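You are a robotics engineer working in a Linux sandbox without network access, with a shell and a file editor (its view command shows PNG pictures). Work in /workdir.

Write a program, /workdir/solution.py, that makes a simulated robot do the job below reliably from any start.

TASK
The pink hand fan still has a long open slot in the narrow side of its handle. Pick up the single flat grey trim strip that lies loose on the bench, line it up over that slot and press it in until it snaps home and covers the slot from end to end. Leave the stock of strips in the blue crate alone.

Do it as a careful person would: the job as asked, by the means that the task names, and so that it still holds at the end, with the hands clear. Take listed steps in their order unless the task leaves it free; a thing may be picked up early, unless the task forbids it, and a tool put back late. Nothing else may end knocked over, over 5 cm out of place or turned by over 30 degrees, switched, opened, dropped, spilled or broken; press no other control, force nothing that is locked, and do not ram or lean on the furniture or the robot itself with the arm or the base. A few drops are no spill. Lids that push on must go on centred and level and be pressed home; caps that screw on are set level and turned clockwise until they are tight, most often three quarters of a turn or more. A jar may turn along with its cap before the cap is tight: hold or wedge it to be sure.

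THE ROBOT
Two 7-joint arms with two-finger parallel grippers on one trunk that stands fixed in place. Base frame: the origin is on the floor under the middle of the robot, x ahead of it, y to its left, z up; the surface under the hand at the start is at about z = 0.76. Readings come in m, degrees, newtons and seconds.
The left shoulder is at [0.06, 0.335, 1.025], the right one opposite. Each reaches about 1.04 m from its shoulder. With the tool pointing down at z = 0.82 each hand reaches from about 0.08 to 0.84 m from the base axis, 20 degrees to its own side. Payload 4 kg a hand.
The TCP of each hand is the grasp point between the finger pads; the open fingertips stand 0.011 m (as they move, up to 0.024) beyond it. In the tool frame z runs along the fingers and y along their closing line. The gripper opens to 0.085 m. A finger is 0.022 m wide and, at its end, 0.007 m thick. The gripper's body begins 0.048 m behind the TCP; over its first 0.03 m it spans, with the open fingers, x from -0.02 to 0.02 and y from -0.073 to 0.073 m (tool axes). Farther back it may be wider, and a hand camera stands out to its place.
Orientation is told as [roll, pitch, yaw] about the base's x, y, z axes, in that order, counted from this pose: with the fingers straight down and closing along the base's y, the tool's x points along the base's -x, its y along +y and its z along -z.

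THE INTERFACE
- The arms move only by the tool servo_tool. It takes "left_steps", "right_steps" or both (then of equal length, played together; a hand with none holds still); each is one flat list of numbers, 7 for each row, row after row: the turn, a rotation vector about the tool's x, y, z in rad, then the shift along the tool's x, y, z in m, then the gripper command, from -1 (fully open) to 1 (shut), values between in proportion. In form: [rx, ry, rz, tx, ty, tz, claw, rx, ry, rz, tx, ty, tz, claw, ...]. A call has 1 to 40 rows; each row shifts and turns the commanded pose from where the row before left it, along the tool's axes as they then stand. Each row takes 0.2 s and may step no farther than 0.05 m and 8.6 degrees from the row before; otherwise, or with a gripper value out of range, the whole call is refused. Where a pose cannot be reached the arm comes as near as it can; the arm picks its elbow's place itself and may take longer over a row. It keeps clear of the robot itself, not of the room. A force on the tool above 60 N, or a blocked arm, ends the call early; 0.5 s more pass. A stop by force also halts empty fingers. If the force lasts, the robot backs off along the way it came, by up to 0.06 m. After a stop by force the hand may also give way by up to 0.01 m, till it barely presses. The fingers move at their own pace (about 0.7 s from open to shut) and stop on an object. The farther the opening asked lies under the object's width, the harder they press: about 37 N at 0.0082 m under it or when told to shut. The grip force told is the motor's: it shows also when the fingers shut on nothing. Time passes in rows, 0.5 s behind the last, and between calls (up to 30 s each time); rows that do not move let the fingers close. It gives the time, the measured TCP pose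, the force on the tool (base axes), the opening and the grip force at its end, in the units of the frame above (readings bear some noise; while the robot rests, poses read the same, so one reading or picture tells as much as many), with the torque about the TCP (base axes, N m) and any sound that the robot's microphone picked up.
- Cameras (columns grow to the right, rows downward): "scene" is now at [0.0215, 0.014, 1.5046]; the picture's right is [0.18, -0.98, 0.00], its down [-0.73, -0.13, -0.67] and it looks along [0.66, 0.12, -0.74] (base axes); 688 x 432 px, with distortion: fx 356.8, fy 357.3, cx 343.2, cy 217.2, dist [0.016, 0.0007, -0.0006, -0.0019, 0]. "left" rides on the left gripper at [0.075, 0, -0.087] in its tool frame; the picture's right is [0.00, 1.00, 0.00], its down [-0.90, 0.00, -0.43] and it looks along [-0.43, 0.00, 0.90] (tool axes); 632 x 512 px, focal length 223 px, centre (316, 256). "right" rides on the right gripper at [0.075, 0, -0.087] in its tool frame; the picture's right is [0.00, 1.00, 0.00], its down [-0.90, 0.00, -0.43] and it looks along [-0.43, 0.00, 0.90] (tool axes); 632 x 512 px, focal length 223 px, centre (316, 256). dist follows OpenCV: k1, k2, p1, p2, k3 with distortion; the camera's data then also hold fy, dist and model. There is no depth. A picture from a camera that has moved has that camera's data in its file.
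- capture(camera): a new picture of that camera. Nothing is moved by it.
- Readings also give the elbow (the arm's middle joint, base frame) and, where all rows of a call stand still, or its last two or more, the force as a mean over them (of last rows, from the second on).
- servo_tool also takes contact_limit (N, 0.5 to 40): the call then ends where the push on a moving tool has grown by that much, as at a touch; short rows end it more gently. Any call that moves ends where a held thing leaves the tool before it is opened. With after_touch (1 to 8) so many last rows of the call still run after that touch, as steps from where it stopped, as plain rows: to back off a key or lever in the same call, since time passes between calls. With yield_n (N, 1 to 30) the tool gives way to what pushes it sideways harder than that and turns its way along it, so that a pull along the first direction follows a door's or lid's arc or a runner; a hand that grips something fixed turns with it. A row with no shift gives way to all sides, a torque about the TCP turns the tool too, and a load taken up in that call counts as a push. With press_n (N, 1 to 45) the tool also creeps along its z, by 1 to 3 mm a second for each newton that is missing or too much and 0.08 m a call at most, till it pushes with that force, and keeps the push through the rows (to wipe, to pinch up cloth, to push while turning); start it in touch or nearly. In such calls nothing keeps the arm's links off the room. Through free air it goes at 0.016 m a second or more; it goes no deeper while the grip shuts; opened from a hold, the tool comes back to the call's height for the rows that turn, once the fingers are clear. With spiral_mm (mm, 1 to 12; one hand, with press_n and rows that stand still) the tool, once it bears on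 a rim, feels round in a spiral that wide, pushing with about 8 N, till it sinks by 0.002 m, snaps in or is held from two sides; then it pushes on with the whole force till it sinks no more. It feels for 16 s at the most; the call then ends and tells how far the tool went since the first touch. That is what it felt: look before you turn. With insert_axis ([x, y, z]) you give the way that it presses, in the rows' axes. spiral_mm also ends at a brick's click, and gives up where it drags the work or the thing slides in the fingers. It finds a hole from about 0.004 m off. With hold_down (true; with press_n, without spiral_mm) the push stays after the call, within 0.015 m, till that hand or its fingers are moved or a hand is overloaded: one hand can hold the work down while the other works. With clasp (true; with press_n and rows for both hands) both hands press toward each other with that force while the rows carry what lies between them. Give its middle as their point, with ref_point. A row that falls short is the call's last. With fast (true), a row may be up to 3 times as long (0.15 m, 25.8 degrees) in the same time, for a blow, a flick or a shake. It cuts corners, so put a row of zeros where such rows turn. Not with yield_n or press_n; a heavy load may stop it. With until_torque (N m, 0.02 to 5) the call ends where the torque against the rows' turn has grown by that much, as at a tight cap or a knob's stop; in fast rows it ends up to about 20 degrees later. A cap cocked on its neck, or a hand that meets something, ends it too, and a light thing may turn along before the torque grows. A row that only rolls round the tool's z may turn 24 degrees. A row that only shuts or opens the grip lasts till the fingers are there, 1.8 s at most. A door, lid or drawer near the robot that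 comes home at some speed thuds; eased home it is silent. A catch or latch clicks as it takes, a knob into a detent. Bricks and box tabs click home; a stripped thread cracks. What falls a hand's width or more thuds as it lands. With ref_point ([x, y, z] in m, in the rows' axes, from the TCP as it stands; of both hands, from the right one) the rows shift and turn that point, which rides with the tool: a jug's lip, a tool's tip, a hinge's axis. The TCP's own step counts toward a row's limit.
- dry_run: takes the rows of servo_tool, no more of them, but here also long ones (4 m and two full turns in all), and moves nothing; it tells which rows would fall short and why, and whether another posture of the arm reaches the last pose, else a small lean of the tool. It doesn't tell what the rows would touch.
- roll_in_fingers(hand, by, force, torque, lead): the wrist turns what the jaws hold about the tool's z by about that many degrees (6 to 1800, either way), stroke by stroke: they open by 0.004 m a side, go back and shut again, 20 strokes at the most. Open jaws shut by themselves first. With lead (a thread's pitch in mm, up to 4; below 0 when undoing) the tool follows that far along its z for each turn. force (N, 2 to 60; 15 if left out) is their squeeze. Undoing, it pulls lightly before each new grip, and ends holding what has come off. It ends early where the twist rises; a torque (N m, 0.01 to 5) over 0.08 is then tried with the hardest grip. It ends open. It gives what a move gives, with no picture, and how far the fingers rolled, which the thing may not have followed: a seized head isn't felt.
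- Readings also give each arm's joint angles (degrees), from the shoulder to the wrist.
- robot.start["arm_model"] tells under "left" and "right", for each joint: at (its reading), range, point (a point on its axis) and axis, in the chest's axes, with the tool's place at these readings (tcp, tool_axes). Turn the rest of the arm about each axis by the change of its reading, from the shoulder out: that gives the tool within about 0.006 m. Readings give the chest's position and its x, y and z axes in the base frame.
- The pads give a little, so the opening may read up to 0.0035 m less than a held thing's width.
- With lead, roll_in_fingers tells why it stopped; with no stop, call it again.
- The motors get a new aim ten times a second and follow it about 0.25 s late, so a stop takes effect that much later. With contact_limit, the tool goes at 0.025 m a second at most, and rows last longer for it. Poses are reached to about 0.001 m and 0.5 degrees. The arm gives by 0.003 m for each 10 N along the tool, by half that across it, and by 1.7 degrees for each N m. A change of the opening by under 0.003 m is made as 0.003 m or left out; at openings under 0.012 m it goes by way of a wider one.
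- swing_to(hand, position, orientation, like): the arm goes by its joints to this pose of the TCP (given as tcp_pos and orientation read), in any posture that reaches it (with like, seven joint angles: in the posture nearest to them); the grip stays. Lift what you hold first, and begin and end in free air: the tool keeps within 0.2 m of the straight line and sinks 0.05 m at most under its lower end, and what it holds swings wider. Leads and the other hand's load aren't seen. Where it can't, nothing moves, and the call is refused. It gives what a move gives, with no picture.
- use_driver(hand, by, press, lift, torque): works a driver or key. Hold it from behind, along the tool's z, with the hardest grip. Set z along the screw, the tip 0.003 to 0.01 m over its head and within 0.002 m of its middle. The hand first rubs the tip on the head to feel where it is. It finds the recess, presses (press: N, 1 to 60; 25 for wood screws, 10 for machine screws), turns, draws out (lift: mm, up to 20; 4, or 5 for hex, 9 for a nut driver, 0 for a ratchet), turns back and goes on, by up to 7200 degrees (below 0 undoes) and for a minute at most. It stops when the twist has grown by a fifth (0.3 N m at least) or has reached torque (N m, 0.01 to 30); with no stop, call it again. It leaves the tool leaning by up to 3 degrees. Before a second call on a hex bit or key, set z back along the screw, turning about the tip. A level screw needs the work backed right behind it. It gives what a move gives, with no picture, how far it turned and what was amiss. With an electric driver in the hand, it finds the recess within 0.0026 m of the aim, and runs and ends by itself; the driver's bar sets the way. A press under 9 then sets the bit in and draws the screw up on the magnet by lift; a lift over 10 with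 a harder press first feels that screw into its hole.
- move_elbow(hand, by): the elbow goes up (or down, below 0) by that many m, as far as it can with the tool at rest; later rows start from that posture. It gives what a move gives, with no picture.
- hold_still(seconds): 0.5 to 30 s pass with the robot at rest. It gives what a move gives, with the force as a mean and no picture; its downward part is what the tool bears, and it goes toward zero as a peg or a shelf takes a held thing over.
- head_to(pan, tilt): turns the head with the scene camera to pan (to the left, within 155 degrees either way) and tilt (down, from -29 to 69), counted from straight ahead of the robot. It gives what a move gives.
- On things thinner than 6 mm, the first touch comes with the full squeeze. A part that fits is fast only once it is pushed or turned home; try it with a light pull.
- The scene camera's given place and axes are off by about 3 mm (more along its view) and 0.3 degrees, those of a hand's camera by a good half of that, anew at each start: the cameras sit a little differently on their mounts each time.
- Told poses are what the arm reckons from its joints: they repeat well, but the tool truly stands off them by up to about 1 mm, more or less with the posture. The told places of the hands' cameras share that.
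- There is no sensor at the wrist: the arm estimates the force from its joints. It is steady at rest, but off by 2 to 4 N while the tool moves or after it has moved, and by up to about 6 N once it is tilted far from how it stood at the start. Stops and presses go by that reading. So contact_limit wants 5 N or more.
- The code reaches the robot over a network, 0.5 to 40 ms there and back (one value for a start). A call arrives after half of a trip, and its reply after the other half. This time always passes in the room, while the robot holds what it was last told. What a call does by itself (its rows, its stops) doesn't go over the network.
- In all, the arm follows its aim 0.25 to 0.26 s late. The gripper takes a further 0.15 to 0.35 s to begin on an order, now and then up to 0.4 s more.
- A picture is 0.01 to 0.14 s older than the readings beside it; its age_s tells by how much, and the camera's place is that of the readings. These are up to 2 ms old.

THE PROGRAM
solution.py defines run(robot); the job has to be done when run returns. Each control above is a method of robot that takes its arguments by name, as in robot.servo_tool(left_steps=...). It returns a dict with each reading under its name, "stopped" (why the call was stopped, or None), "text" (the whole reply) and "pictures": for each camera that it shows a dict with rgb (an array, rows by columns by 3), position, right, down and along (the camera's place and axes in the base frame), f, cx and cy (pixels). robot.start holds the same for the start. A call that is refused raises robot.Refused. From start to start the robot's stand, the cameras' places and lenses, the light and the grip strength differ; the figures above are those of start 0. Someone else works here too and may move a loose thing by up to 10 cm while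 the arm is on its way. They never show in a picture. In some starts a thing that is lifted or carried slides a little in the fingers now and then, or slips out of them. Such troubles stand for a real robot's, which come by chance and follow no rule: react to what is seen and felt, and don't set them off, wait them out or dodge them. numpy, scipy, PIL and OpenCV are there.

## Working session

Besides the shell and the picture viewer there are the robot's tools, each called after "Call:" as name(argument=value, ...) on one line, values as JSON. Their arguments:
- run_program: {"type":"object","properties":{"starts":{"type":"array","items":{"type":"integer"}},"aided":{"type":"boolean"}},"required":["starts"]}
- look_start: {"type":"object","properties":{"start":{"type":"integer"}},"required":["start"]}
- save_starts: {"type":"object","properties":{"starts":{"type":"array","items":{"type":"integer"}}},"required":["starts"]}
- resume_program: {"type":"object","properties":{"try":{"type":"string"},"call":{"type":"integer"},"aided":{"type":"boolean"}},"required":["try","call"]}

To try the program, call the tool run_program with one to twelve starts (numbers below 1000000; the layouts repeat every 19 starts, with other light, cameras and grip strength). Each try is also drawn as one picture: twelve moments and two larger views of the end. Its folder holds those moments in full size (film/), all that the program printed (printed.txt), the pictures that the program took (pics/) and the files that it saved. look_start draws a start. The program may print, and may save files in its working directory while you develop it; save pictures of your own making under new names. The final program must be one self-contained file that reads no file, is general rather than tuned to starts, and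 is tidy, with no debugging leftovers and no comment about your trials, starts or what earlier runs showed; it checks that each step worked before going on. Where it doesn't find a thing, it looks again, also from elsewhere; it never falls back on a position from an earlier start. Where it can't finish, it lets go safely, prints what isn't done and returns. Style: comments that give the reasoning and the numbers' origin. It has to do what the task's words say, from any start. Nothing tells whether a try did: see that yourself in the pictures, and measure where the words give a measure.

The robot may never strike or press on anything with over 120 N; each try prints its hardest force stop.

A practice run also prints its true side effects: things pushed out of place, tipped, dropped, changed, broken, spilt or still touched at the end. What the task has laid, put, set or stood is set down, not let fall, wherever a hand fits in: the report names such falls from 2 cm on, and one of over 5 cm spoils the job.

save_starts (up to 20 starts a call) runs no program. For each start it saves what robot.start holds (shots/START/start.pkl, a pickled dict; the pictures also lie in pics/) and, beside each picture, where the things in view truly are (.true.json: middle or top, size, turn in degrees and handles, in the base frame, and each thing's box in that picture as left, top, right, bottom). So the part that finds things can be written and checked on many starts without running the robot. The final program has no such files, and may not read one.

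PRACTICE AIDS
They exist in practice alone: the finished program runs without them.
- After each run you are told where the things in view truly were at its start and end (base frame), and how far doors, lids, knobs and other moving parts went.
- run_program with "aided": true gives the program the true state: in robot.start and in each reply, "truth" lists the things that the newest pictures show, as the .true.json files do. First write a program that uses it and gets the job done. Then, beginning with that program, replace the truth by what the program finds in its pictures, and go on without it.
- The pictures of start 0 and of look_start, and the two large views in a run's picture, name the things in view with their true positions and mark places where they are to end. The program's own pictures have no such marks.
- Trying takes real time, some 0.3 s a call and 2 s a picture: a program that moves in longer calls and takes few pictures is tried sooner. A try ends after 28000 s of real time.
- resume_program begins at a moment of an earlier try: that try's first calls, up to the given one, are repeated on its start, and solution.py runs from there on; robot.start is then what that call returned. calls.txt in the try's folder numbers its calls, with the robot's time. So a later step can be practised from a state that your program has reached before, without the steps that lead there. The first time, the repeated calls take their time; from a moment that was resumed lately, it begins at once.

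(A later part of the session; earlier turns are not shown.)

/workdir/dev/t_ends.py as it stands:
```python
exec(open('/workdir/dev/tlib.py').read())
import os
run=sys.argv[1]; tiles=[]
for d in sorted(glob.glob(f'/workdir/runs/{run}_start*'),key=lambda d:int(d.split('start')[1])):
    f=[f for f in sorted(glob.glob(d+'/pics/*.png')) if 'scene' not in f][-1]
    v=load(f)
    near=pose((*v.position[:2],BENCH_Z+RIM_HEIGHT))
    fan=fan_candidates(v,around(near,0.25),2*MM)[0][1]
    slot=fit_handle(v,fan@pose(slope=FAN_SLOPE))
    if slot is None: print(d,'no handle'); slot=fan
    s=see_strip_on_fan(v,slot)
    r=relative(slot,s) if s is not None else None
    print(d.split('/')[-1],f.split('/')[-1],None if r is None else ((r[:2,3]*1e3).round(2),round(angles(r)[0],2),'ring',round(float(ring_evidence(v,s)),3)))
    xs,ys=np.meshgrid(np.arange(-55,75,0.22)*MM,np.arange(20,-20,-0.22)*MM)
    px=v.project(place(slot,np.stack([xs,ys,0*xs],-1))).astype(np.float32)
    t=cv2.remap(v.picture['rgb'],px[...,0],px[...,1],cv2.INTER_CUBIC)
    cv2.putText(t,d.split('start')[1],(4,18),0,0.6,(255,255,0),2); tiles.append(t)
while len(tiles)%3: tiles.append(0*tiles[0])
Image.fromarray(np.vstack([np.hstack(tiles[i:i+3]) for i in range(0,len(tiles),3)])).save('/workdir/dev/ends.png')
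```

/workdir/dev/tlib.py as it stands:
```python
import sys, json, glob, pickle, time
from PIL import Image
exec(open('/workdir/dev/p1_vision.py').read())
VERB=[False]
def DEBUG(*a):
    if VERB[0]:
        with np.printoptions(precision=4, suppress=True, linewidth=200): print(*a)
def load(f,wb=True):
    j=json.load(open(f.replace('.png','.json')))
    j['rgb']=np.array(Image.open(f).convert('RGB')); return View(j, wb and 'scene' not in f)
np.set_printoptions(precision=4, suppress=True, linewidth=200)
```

View /workdir/dev/ends.png

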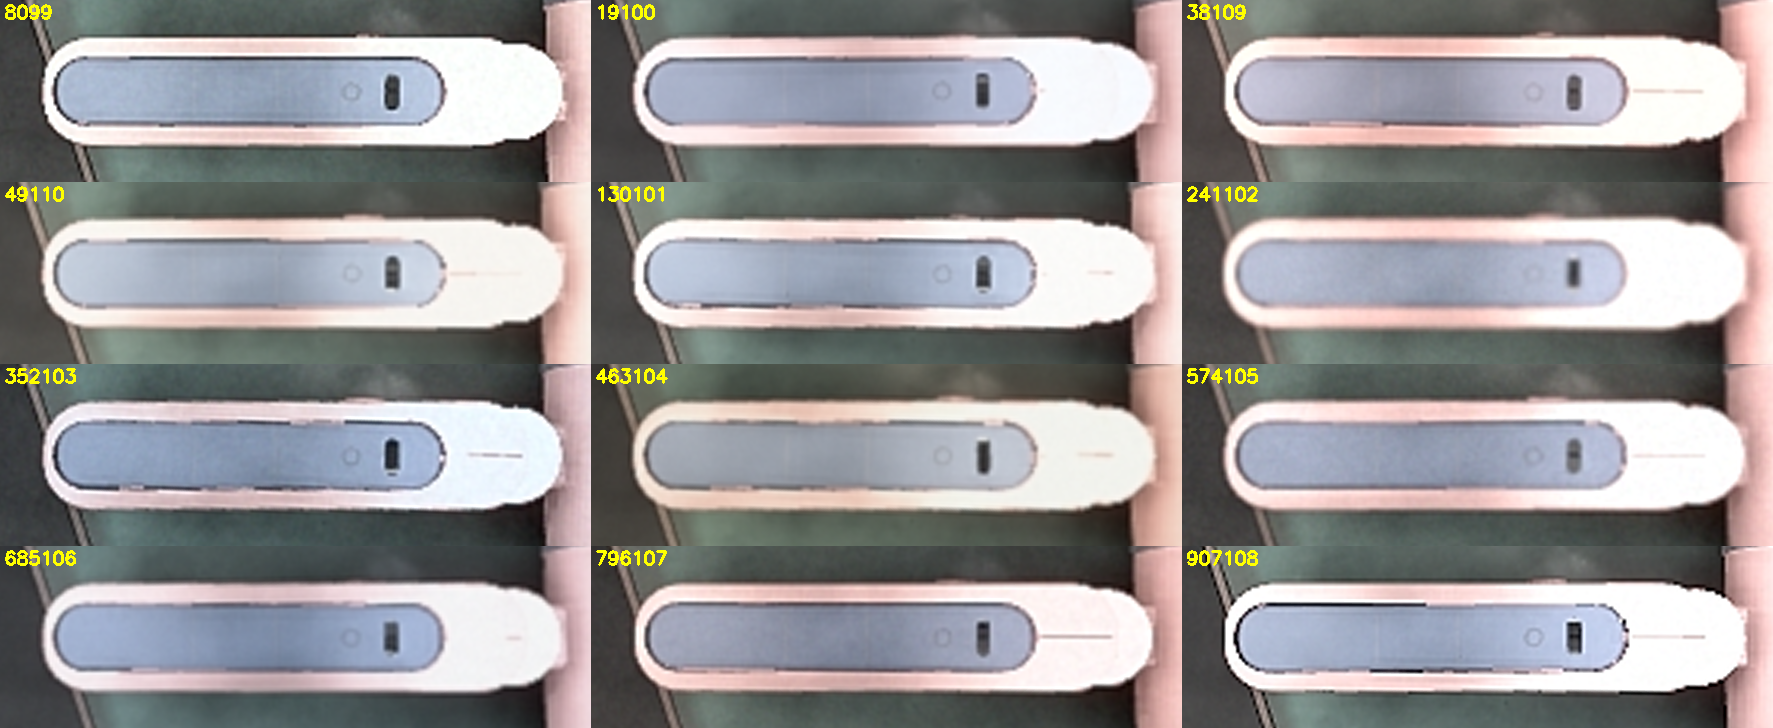

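Call:
run_program(starts=[9111,20112,131113,242114,353115,464116,575117,686118,797119,908120,39121,50122])

```text
start 9111: the program ran to its end; ended at 74 s after 44 calls; force stops 0; side effects: none; picture: runs/075_start9111/film.png
truly, at the start (base frame, m): screwless hand fan middle [0.713, -0.078, 0.783], turned -18.0 degrees; charging cable middle [0.714, -0.17, 0.763]; red work block middle [0.75, -0.3, 0.775], turned -87.0 degrees; small screwdriver middle [0.791, -0.374, 0.764], turned -78.0 degrees; driver bit middle [0.653, -0.511, 0.777], turned to -0.0 degrees (shut 0.0, open 360.0); charging plug middle [0.81, -0.171, 0.765], turned -91.0 degrees; fan head middle [0.797, -0.106, 0.788], turned to 0.0 degrees (shut 0.0, open 80.0); trim strip middle [0.62, 0.05, 0.761], turned -90.0 degrees; phone middle [0.893, -0.173, 0.765], turned -91.0 degrees
truly, at the end (base frame, m): screwless hand fan middle [0.713, -0.079, 0.783], turned -18.0 degrees; driver bit middle [0.653, -0.511, 0.777], turned to -0.0 degrees (shut 0.0, open 360.0)
truly, parts that move: driver bit turns from 0 (shut) to 360 (open) degrees: -0 at the start, -0 to -0 on the way, -0 at the end; fan head turns from 0 (shut) to 80 (open) degrees: 0 at the start, 0 to 0.1 on the way, 0.1 at the end; fan button slides from 0 (shut) to 1 (open) mm: -0 at the start, -0 to -0 on the way, -0 at the end
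Done: the strip has snapped home and covers the slot.

start 20112: the program ran to its end; ended at 79 s after 49 calls; force stops 0; side effects: none; picture: runs/075_start20112/film.png
truly, at the start (base frame, m): screwless hand fan middle [0.713, -0.079, 0.783], turned -18.0 degrees; charging cable middle [0.714, -0.17, 0.763]; red work block middle [0.75, -0.3, 0.775], turned -88.0 degrees; trim strip middle [0.62, 0.05, 0.761], turned -90.0 degrees; fan head middle [0.797, -0.106, 0.788], turned to 0.0 degrees (shut 0.0, open 80.0); charging plug middle [0.81, -0.171, 0.765], turned -91.0 degrees; driver bit middle [0.653, -0.511, 0.777], turned to -0.0 degrees (shut 0.0, open 360.0)
truly, at the end (base frame, m): screwless hand fan middle [0.713, -0.079, 0.783], turned -18.0 degrees; driver bit middle [0.653, -0.511, 0.777], turned to -0.0 degrees (shut 0.0, open 360.0)
truly, parts that move: fan head turns from 0 (shut) to 80 (open) degrees: 0 at the start, 0 to 0 on the way, 0 at the end; driver bit turns from 0 (shut) to 360 (open) degrees: -0 at the start, -0 to -0 on the way, -0 at the end; fan button slides from 0 (shut) to 1 (open) mm: -0 at the start, -0 to -0 on the way, -0 at the end
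Done: the strip has snapped home and covers the slot.

start 131113: the program ran to its end; ended at 77 s after 47 calls; force stops 0; side effects: none; picture: runs/075_start131113/film.png
truly, at the start (base frame, m): screwless hand fan middle [0.713, -0.079, 0.783], turned -18.0 degrees; charging cable middle [0.714, -0.17, 0.763]; red work block middle [0.75, -0.3, 0.775], turned -88.0 degrees; trim strip middle [0.62, 0.05, 0.761], turned -90.0 degrees; fan head middle [0.797, -0.106, 0.788], turned to 0.0 degrees (shut 0.0, open 80.0); small screwdriver middle [0.791, -0.375, 0.764], turned -78.0 degrees; charging plug middle [0.81, -0.171, 0.765], turned -91.0 degrees; driver bit middle [0.653, -0.511, 0.777], turned to -0.0 degrees (shut 0.0, open 360.0)
truly, at the end (base frame, m): screwless hand fan middle [0.713, -0.079, 0.783], turned -18.0 degrees; driver bit middle [0.653, -0.511, 0.777], turned to -0.0 degrees (shut 0.0, open 360.0)
truly, parts that move: fan head turns from 0 (shut) to 80 (open) degrees: 0 at the start, 0 to 0 on the way, 0 at the end; driver bit turns from 0 (shut) to 360 (open) degrees: -0 at the start, -0 to -0 on the way, -0 at the end; fan button slides from 0 (shut) to 1 (open) mm: -0 at the start, -0 to -0 on the way, -0 at the end
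Done: the strip has snapped home and covers the slot.

start 242114: the program ran to its end; ended at 77 s after 45 calls; force stops 0; side effects: none; picture: runs/075_start242114/film.png
truly, at the start (base frame, m): screwless hand fan middle [0.763, -0.079, 0.783], turned -18.0 degrees; trim strip middle [0.67, 0.05, 0.761], turned -90.0 degrees; charging cable middle [0.764, -0.17, 0.763]; red work block middle [0.8, -0.3, 0.775], turned -88.0 degrees; driver bit middle [0.703, -0.511, 0.777], turned to -0.0 degrees (shut 0.0, open 360.0); small screwdriver middle [0.841, -0.375, 0.764], turned -78.0 degrees; fan head middle [0.847, -0.106, 0.788], turned to 0.0 degrees (shut 0.0, open 80.0); charging plug middle [0.86, -0.171, 0.765], turned -91.0 degrees
truly, at the end (base frame, m): screwless hand fan middle [0.763, -0.079, 0.783], turned -18.0 degrees; driver bit middle [0.703, -0.511, 0.777], turned to -0.0 degrees (shut 0.0, open 360.0)
truly, parts that move: driver bit turns from 0 (shut) to 360 (open) degrees: -0 at the start, -0 to -0 on the way, -0 at the end; fan head turns from 0 (shut) to 80 (open) degrees: 0 at the start, 0 to 0 on the way, 0 at the end; fan button slides from 0 (shut) to 1 (open) mm: -0 at the start, -0 to -0 on the way, -0 at the end
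Done: the strip has snapped home and covers the slot.

start 353115: the program ran to its end; ended at 84 s after 49 calls; force stops 0; side effects: none; picture: runs/075_start353115/film.png
truly, at the start (base frame, m): screwless hand fan middle [0.813, -0.078, 0.783], turned -18.0 degrees; charging cable middle [0.814, -0.17, 0.763]; trim strip middle [0.72, 0.05, 0.761], turned -90.0 degrees; red work block middle [0.85, -0.3, 0.775], turned -87.0 degrees
truly, at the end (base frame, m): screwless hand fan middle [0.813, -0.079, 0.783], turned -18.0 degrees
truly, parts that move: fan head turns from 0 (shut) to 80 (open) degrees: 0 at the start, 0 to 0 on the way, 0 at the end; fan button slides from 0 (shut) to 1 (open) mm: -0 at the start, -0 to -0 on the way, -0 at the end; driver bit turns from 0 (shut) to 360 (open) degrees: -0 at the start, -0 to -0 on the way, -0 at the end
Done: the strip has snapped home and covers the slot.

start 464116: the program ran to its end; ended at 77 s after 47 calls; force stops 0; side effects: none; picture: runs/075_start464116/film.png
truly, at the start (base frame, m): screwless hand fan middle [0.813, -0.078, 0.783], turned -18.0 degrees; trim strip middle [0.72, 0.05, 0.761], turned -90.0 degrees
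truly, at the end (base frame, m): screwless hand fan middle [0.813, -0.079, 0.783], turned -18.0 degrees
truly, parts that move: fan head turns from 0 (shut) to 80 (open) degrees: 0 at the start, 0 to 0 on the way, 0 at the end; fan button slides from 0 (shut) to 1 (open) mm: -0 at the start, -0 to -0 on the way, -0 at the end; driver bit turns from 0 (shut) to 360 (open) degrees: -0 at the start, -0 to -0 on the way, -0 at the end
Done: the strip has snapped home and covers the slot.

start 575117: the program ran to its end; ended at 105 s after 60 calls; force stops 0; side effects: none; picture: runs/075_start575117/film.png
truly, at the start (base frame, m): screwless hand fan middle [0.813, -0.079, 0.783], turned -18.0 degrees; trim strip middle [0.72, 0.05, 0.761], turned -90.0 degrees
truly, at the end (base frame, m): screwless hand fan middle [0.813, -0.079, 0.783], turned -18.0 degrees
truly, parts that move: fan head turns from 0 (shut) to 80 (open) degrees: 0 at the start, 0 to 0 on the way, 0 at the end; fan button slides from 0 (shut) to 1 (open) mm: -0 at the start, -0 to -0 on the way, -0 at the end; driver bit turns from 0 (shut) to 360 (open) degrees: -0 at the start, -0 to -0 on the way, -0 at the end
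Looking again: the fingers felt nothing where they should have touched
Done: the strip has snapped home and covers the slot.

start 686118: the program ran to its end; ended at 82 s after 52 calls; force stops 0; side effects: none; picture: runs/075_start686118/film.png
truly, at the start (base frame, m): screwless hand fan middle [0.813, -0.079, 0.783], turned -18.0 degrees; trim strip middle [0.72, 0.05, 0.761], turned -90.0 degrees; charging cable middle [0.814, -0.17, 0.763]
truly, at the end (base frame, m): screwless hand fan middle [0.813, -0.079, 0.783], turned -18.0 degrees
truly, parts that move: fan head turns from 0 (shut) to 80 (open) degrees: 0 at the start, 0 to 0 on the way, 0 at the end; fan button slides from 0 (shut) to 1 (open) mm: -0 at the start, -0 to -0 on the way, -0 at the end; driver bit turns from 0 (shut) to 360 (open) degrees: -0 at the start, -0 to -0 on the way, -0 at the end
Done: the strip has snapped home and covers the slot.

start 797119: the program ran to its end; ended at 87 s after 57 calls; force stops 0; side effects: none; picture: runs/075_start797119/film.png
truly, at the start (base frame, m): screwless hand fan middle [0.813, -0.079, 0.783], turned -18.0 degrees; trim strip middle [0.72, 0.05, 0.761], turned -90.0 degrees; charging cable middle [0.814, -0.17, 0.763]; red work block middle [0.85, -0.3, 0.775], turned -88.0 degrees
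truly, at the end (base frame, m): screwless hand fan middle [0.813, -0.079, 0.783], turned -18.0 degrees
truly, parts that move: fan head turns from 0 (shut) to 80 (open) degrees: 0 at the start, 0 to 0 on the way, 0 at the end; fan button slides from 0 (shut) to 1 (open) mm: -0 at the start, -0 to -0 on the way, -0 at the end; driver bit turns from 0 (shut) to 360 (open) degrees: -0 at the start, -0 to -0 on the way, -0 at the end
Done: the strip has snapped home and covers the slot.

start 908120: the program ran to its end; ended at 98 s after 74 calls; force stops 0; side effects: none; picture: runs/075_start908120/film.png
truly, at the start (base frame, m): screwless hand fan middle [0.763, -0.079, 0.783], turned -18.0 degrees; trim strip middle [0.67, 0.05, 0.761], turned -90.0 degrees; charging cable middle [0.764, -0.17, 0.763]; red work block middle [0.8, -0.3, 0.775], turned -88.0 degrees; driver bit middle [0.703, -0.511, 0.777], turned to -0.0 degrees (shut 0.0, open 360.0); small screwdriver middle [0.841, -0.375, 0.764], turned -78.0 degrees; fan head middle [0.847, -0.106, 0.788], turned to 0.0 degrees (shut 0.0, open 80.0)
truly, at the end (base frame, m): screwless hand fan middle [0.763, -0.077, 0.783], turned -18.0 degrees; driver bit middle [0.703, -0.511, 0.777], turned to -0.0 degrees (shut 0.0, open 360.0)
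truly, parts that move: driver bit turns from 0 (shut) to 360 (open) degrees: -0 at the start, -0 to -0 on the way, -0 at the end; fan head turns from 0 (shut) to 80 (open) degrees: 0 at the start, 0 to 0 on the way, 0 at the end; fan button slides from 0 (shut) to 1 (open) mm: -0 at the start, -0 to -0 on the way, -0 at the end
Done: the strip has snapped home and covers the slot.

start 39121: the program ran to its end; ended at 161 s after 96 calls; force stops 0; side effects: none; picture: runs/075_start39121/film.png
truly, at the start (base frame, m): screwless hand fan middle [0.813, -0.078, 0.783], turned -18.0 degrees; trim strip middle [0.72, 0.05, 0.761], turned -90.0 degrees; charging cable middle [0.814, -0.17, 0.763]; red work block middle [0.85, -0.3, 0.775], turned -87.0 degrees
truly, at the end (base frame, m): screwless hand fan middle [0.813, -0.079, 0.783], turned -18.0 degrees
truly, parts that move: fan head turns from 0 (shut) to 80 (open) degrees: 0 at the start, 0 to 0 on the way, 0 at the end; fan button slides from 0 (shut) to 1 (open) mm: -0 at the start, -0 to -0 on the way, -0 at the end; driver bit turns from 0 (shut) to 360 (open) degrees: -0 at the start, -0 to -0 on the way, -0 at the end
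Looking again: stopped in row 8 (left hand): the held thing left the tool; the commanded pose is now the measured one
Done: the strip has snapped home and covers the slot.

start 50122: the program ran to its end; ended at 80 s after 49 calls; force stops 0; side effects: none; picture: runs/075_start50122/film.png
truly, at the start (base frame, m): screwless hand fan middle [0.813, -0.079, 0.783], turned -18.0 degrees; trim strip middle [0.72, 0.05, 0.761], turned -90.0 degrees; charging cable middle [0.814, -0.17, 0.763]
truly, at the end (base frame, m): screwless hand fan middle [0.813, -0.079, 0.783], turned -18.0 degrees
truly, parts that move: fan head turns from 0 (shut) to 80 (open) degrees: 0 at the start, 0 to 0 on the way, 0 at the end; fan button slides from 0 (shut) to 1 (open) mm: -0 at the start, -0 to -0 on the way, -0 at the end; driver bit turns from 0 (shut) to 360 (open) degrees: -0 at the start, -0 to -0 on the way, -0 at the end
Done: the strip has snapped home and covers the slot.
```

```bash
cd /workdir && python3 dev/t_ends.py 075; cat runs/075_start575117/calls.txt | cut -c1-260 | head -70
```

```text
075_start9111 053_left.png (array([-0.38, -0.11]), np.float64(-0.4), 'ring', 0.077)
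075_start20112 060_left.png (array([-0.36, -0.08]), np.float64(0.18), 'ring', 0.057)
075_start39121 117_left.png (array([-0.28,  0.04]), np.float64(0.87), 'ring', 0.129)
075_start50122 060_left.png (array([-0.78,  0.1 ]), np.float64(0.42), 'ring', 0.069)
075_start131113 057_left.png (array([-0.5 , -0.02]), np.float64(0.16), 'ring', 0.076)
075_start242114 055_left.png (array([-0.14, -0.13]), np.float64(-0.2), 'ring', 0.113)
075_start353115 060_left.png (array([-0.18,  0.01]), np.float64(-0.21), 'ring', 0.065)
075_start464116 057_left.png (array([-0.47, -0.06]), np.float64(-0.06), 'ring', 0.072)
075_start575117 074_left.png (array([-0.56, -0.03]), np.float64(-0.08), 'ring', 0.086)
075_start686118 063_left.png (array([-0.28, -0.08]), np.float64(0.08), 'ring', 0.063)
075_start797119 069_left.png (array([0.06, 0.05]), np.float64(0.41), 'ring', 0.09)
075_start908120 087_left.png (array([-0.83, -0.05]), np.float64(0.22), 'ring', 0.114)
1 3.0 s servo_tool
2 5.9 s servo_tool
3 7.2 s head_to
4 7.2 s capture
5 13.2 s servo_tool
6 13.3 s capture
7 15.9 s servo_tool
8 16.0 s capture
9 19.1 s servo_tool
10 19.1 s capture
11 22.7 s servo_tool
12 23.8 s servo_tool
13 23.9 s capture
14 25.4 s servo_tool
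15 29.9 s servo_tool
16 31.5 s servo_tool
17 32.2 s servo_tool
18 33.5 s servo_tool
19 34.3 s servo_tool
20 35.4 s servo_tool
21 36.5 s servo_tool
22 39.2 s servo_tool
23 39.3 s capture
24 42.6 s servo_tool
25 42.7 s capture
26 43.7 s servo_tool
27 44.6 s servo_tool
28 44.7 s capture
29 45.9 s servo_tool
30 47.2 s servo_tool
31 48.5 s servo_tool
32 48.5 s capture
33 50.8 s servo_tool
34 55.6 s servo_tool
35 60.5 s servo_tool
36 64.9 s servo_tool
37 65.0 s capture
38 67.6 s servo_tool
39 67.7 s capture
40 70.7 s servo_tool
41 71.8 s servo_tool
42 73.0 s servo_tool
43 73.0 s capture
44 74.3 s servo_tool
45 75.0 s servo_tool
46 75.0 s capture
47 76.9 s servo_tool
48 81.5 s servo_tool
49 83.2 s servo_tool
50 84.7 s servo_tool
51 86.3 s servo_tool
52 87.8 s servo_tool
53 89.3 s servo_tool
54 90.8 s servo_tool
55 92.4 s servo_tool
56 93.9 s servo_tool
57 97.6 s servo_tool
58 99.1 s servo_tool
59 99.1 s capture
60 105.2 s servo_tool
```

View /workdir/runs/075_start575117/film.png

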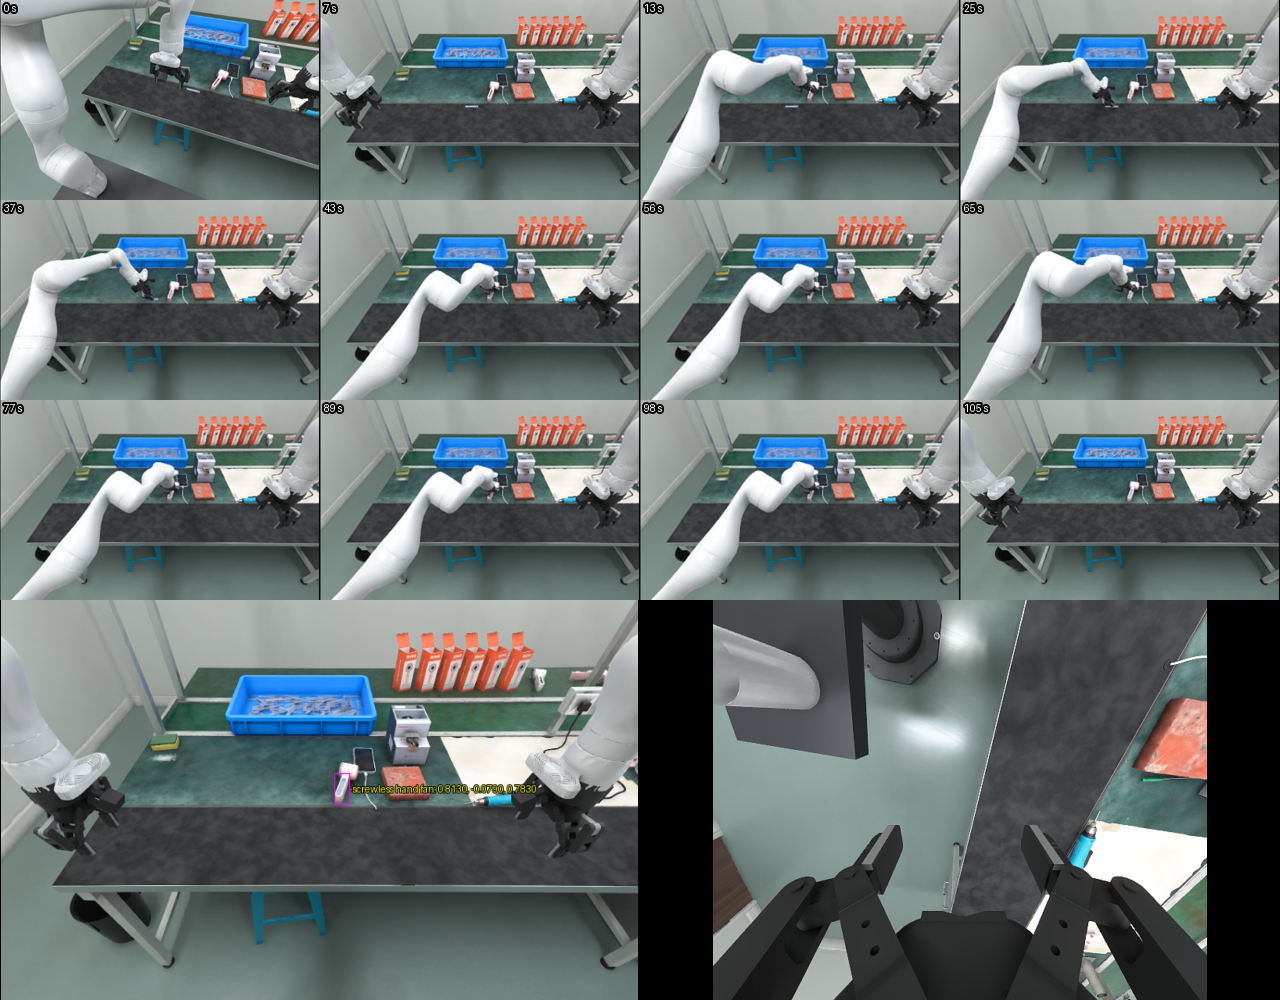

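View /workdir/dev/ends.png

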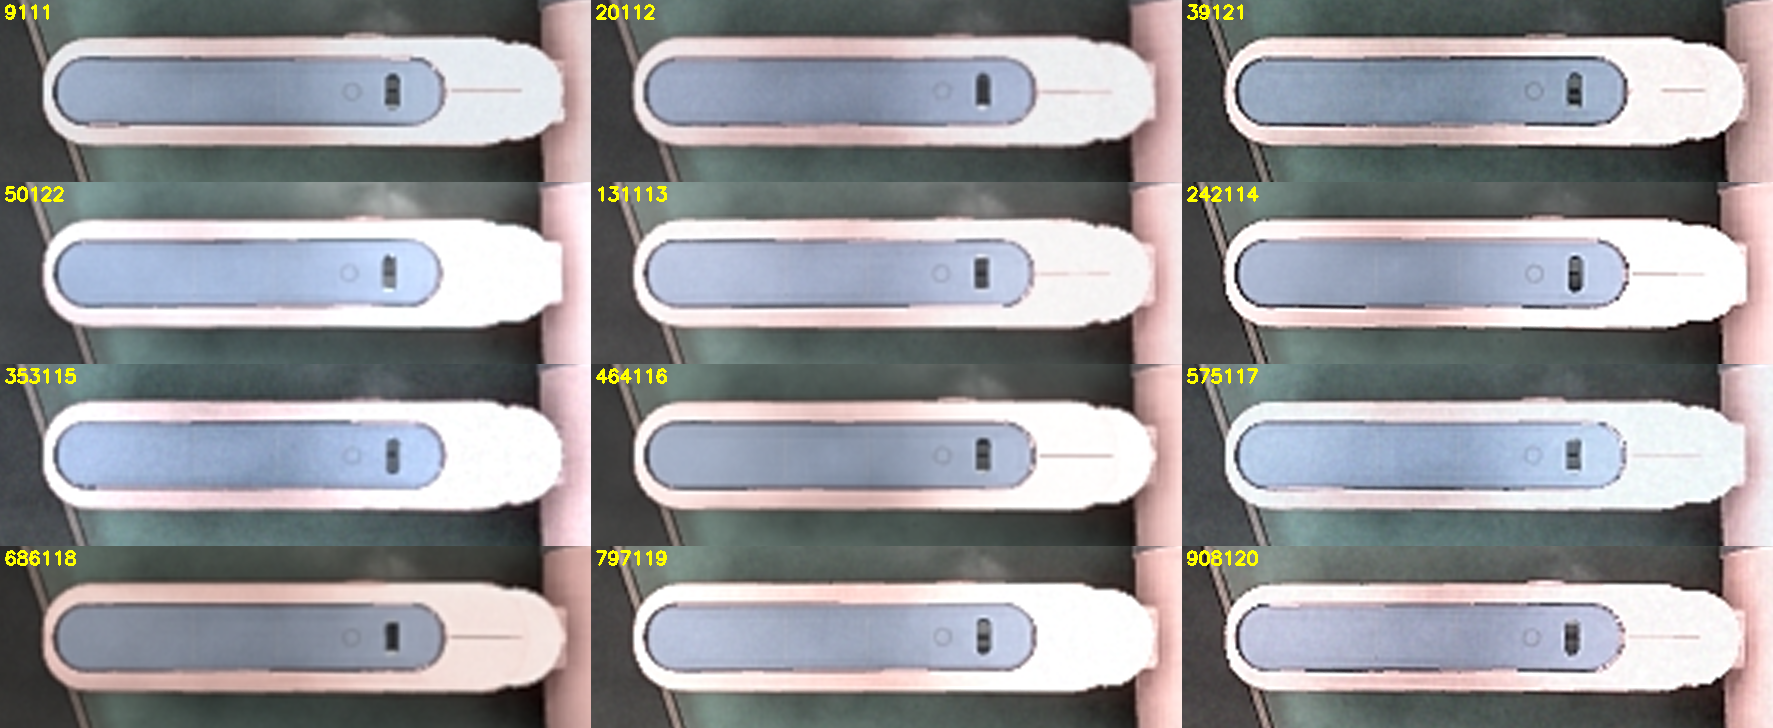

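View /workdir/runs/075_start39121/film.png

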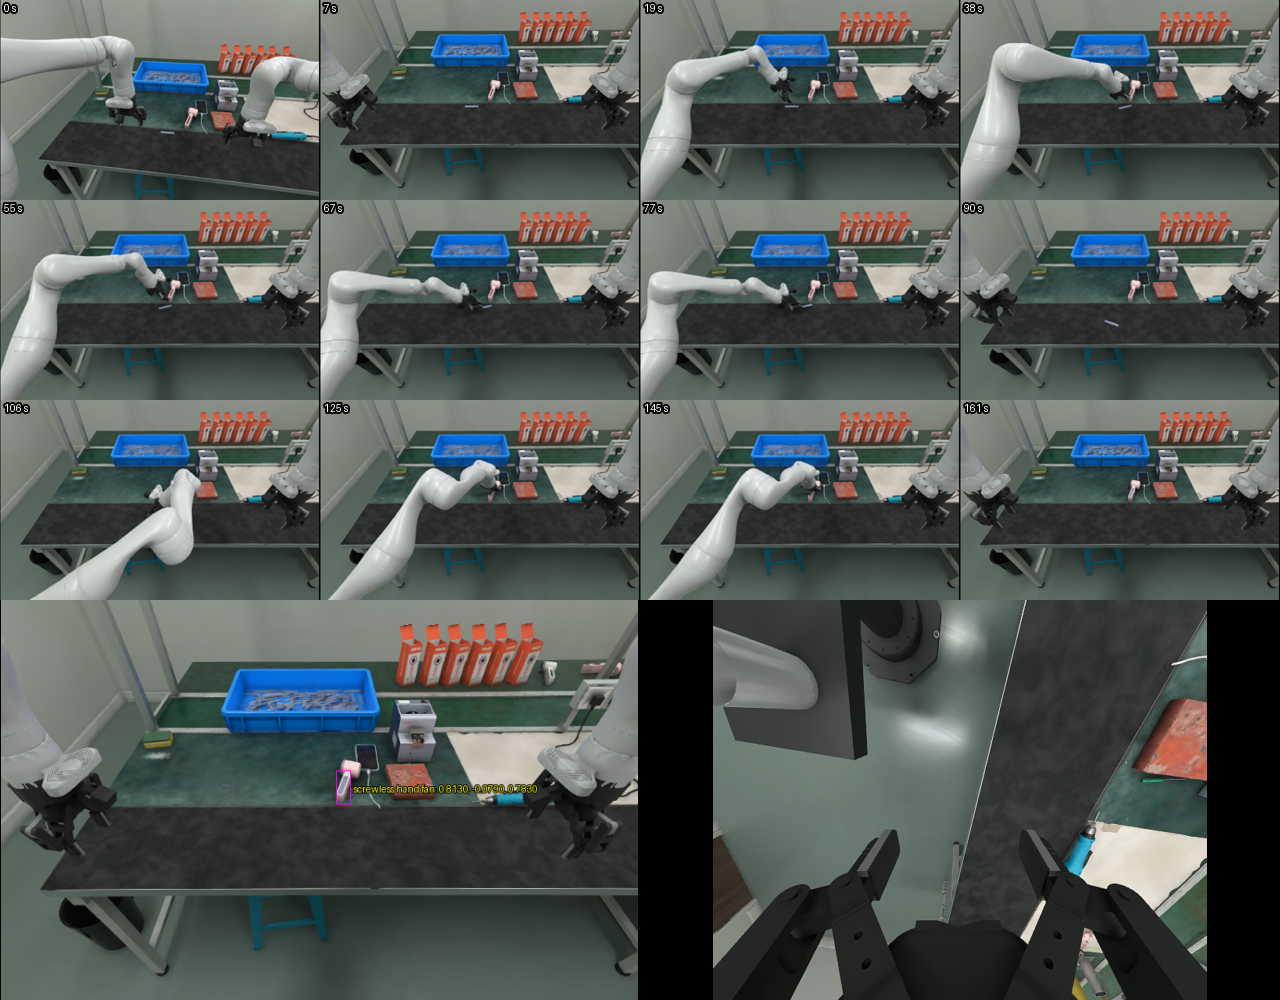

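```bash
cd /workdir && diff solution.py dev/final_v6.py && python3 -m py_compile solution.py && echo compiles; grep -nE "open\(|truth|DEBUG|imwrite|\.save\(|pickle|start [0-9]" solution.py; for d in runs/074_* runs/075_*; do echo "$d: $(tr '\n' '|' < $d/printed.txt | cut -c1-420)"; done
```

```text
compiles
runs/074_start130101: Done: the strip has snapped home and covers the slot.|
runs/074_start19100: Done: the strip has snapped home and covers the slot.|
runs/074_start241102: Done: the strip has snapped home and covers the slot.|
runs/074_start352103: Done: the strip has snapped home and covers the slot.|
runs/074_start38109: Done: the strip has snapped home and covers the slot.|
runs/074_start463104: Done: the strip has snapped home and covers the slot.|
runs/074_start49110: Done: the strip has snapped home and covers the slot.|
runs/074_start574105: Done: the strip has snapped home and covers the slot.|
runs/074_start685106: Done: the strip has snapped home and covers the slot.|
runs/074_start796107: Looking again: stopped in row 4 (left hand): the held thing left the tool; the commanded pose is now the measured one|Looking again: stopped in row 17 (left hand): the held thing left the tool; the commanded pose is now the measured one|Looking again: stopped in row 11 (left hand): the held thing left the tool; the commanded pose is now the measured one|Done: the strip has snapped home and covers the slot.|
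runs/074_start8099: Done: the strip has snapped home and covers the slot.|
runs/074_start907108: Done: the strip has snapped home and covers the slot.|
runs/075_start131113: Done: the strip has snapped home and covers the slot.|
runs/075_start20112: Done: the strip has snapped home and covers the slot.|
runs/075_start242114: Done: the strip has snapped home and covers the slot.|
runs/075_start353115: Done: the strip has snapped home and covers the slot.|
runs/075_start39121: Looking again: stopped in row 8 (left hand): the held thing left the tool; the commanded pose is now the measured one|Done: the strip has snapped home and covers the slot.|
runs/075_start464116: Done: the strip has snapped home and covers the slot.|
runs/075_start50122: Done: the strip has snapped home and covers the slot.|
runs/075_start575117: Looking again: the fingers felt nothing where they should have touched|Done: the strip has snapped home and covers the slot.|
runs/075_start686118: Done: the strip has snapped home and covers the slot.|
runs/075_start797119: Done: the strip has snapped home and covers the slot.|
runs/075_start908120: Done: the strip has snapped home and covers the slot.|
runs/075_start9111: Done: the strip has snapped home and covers the slot.|
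```

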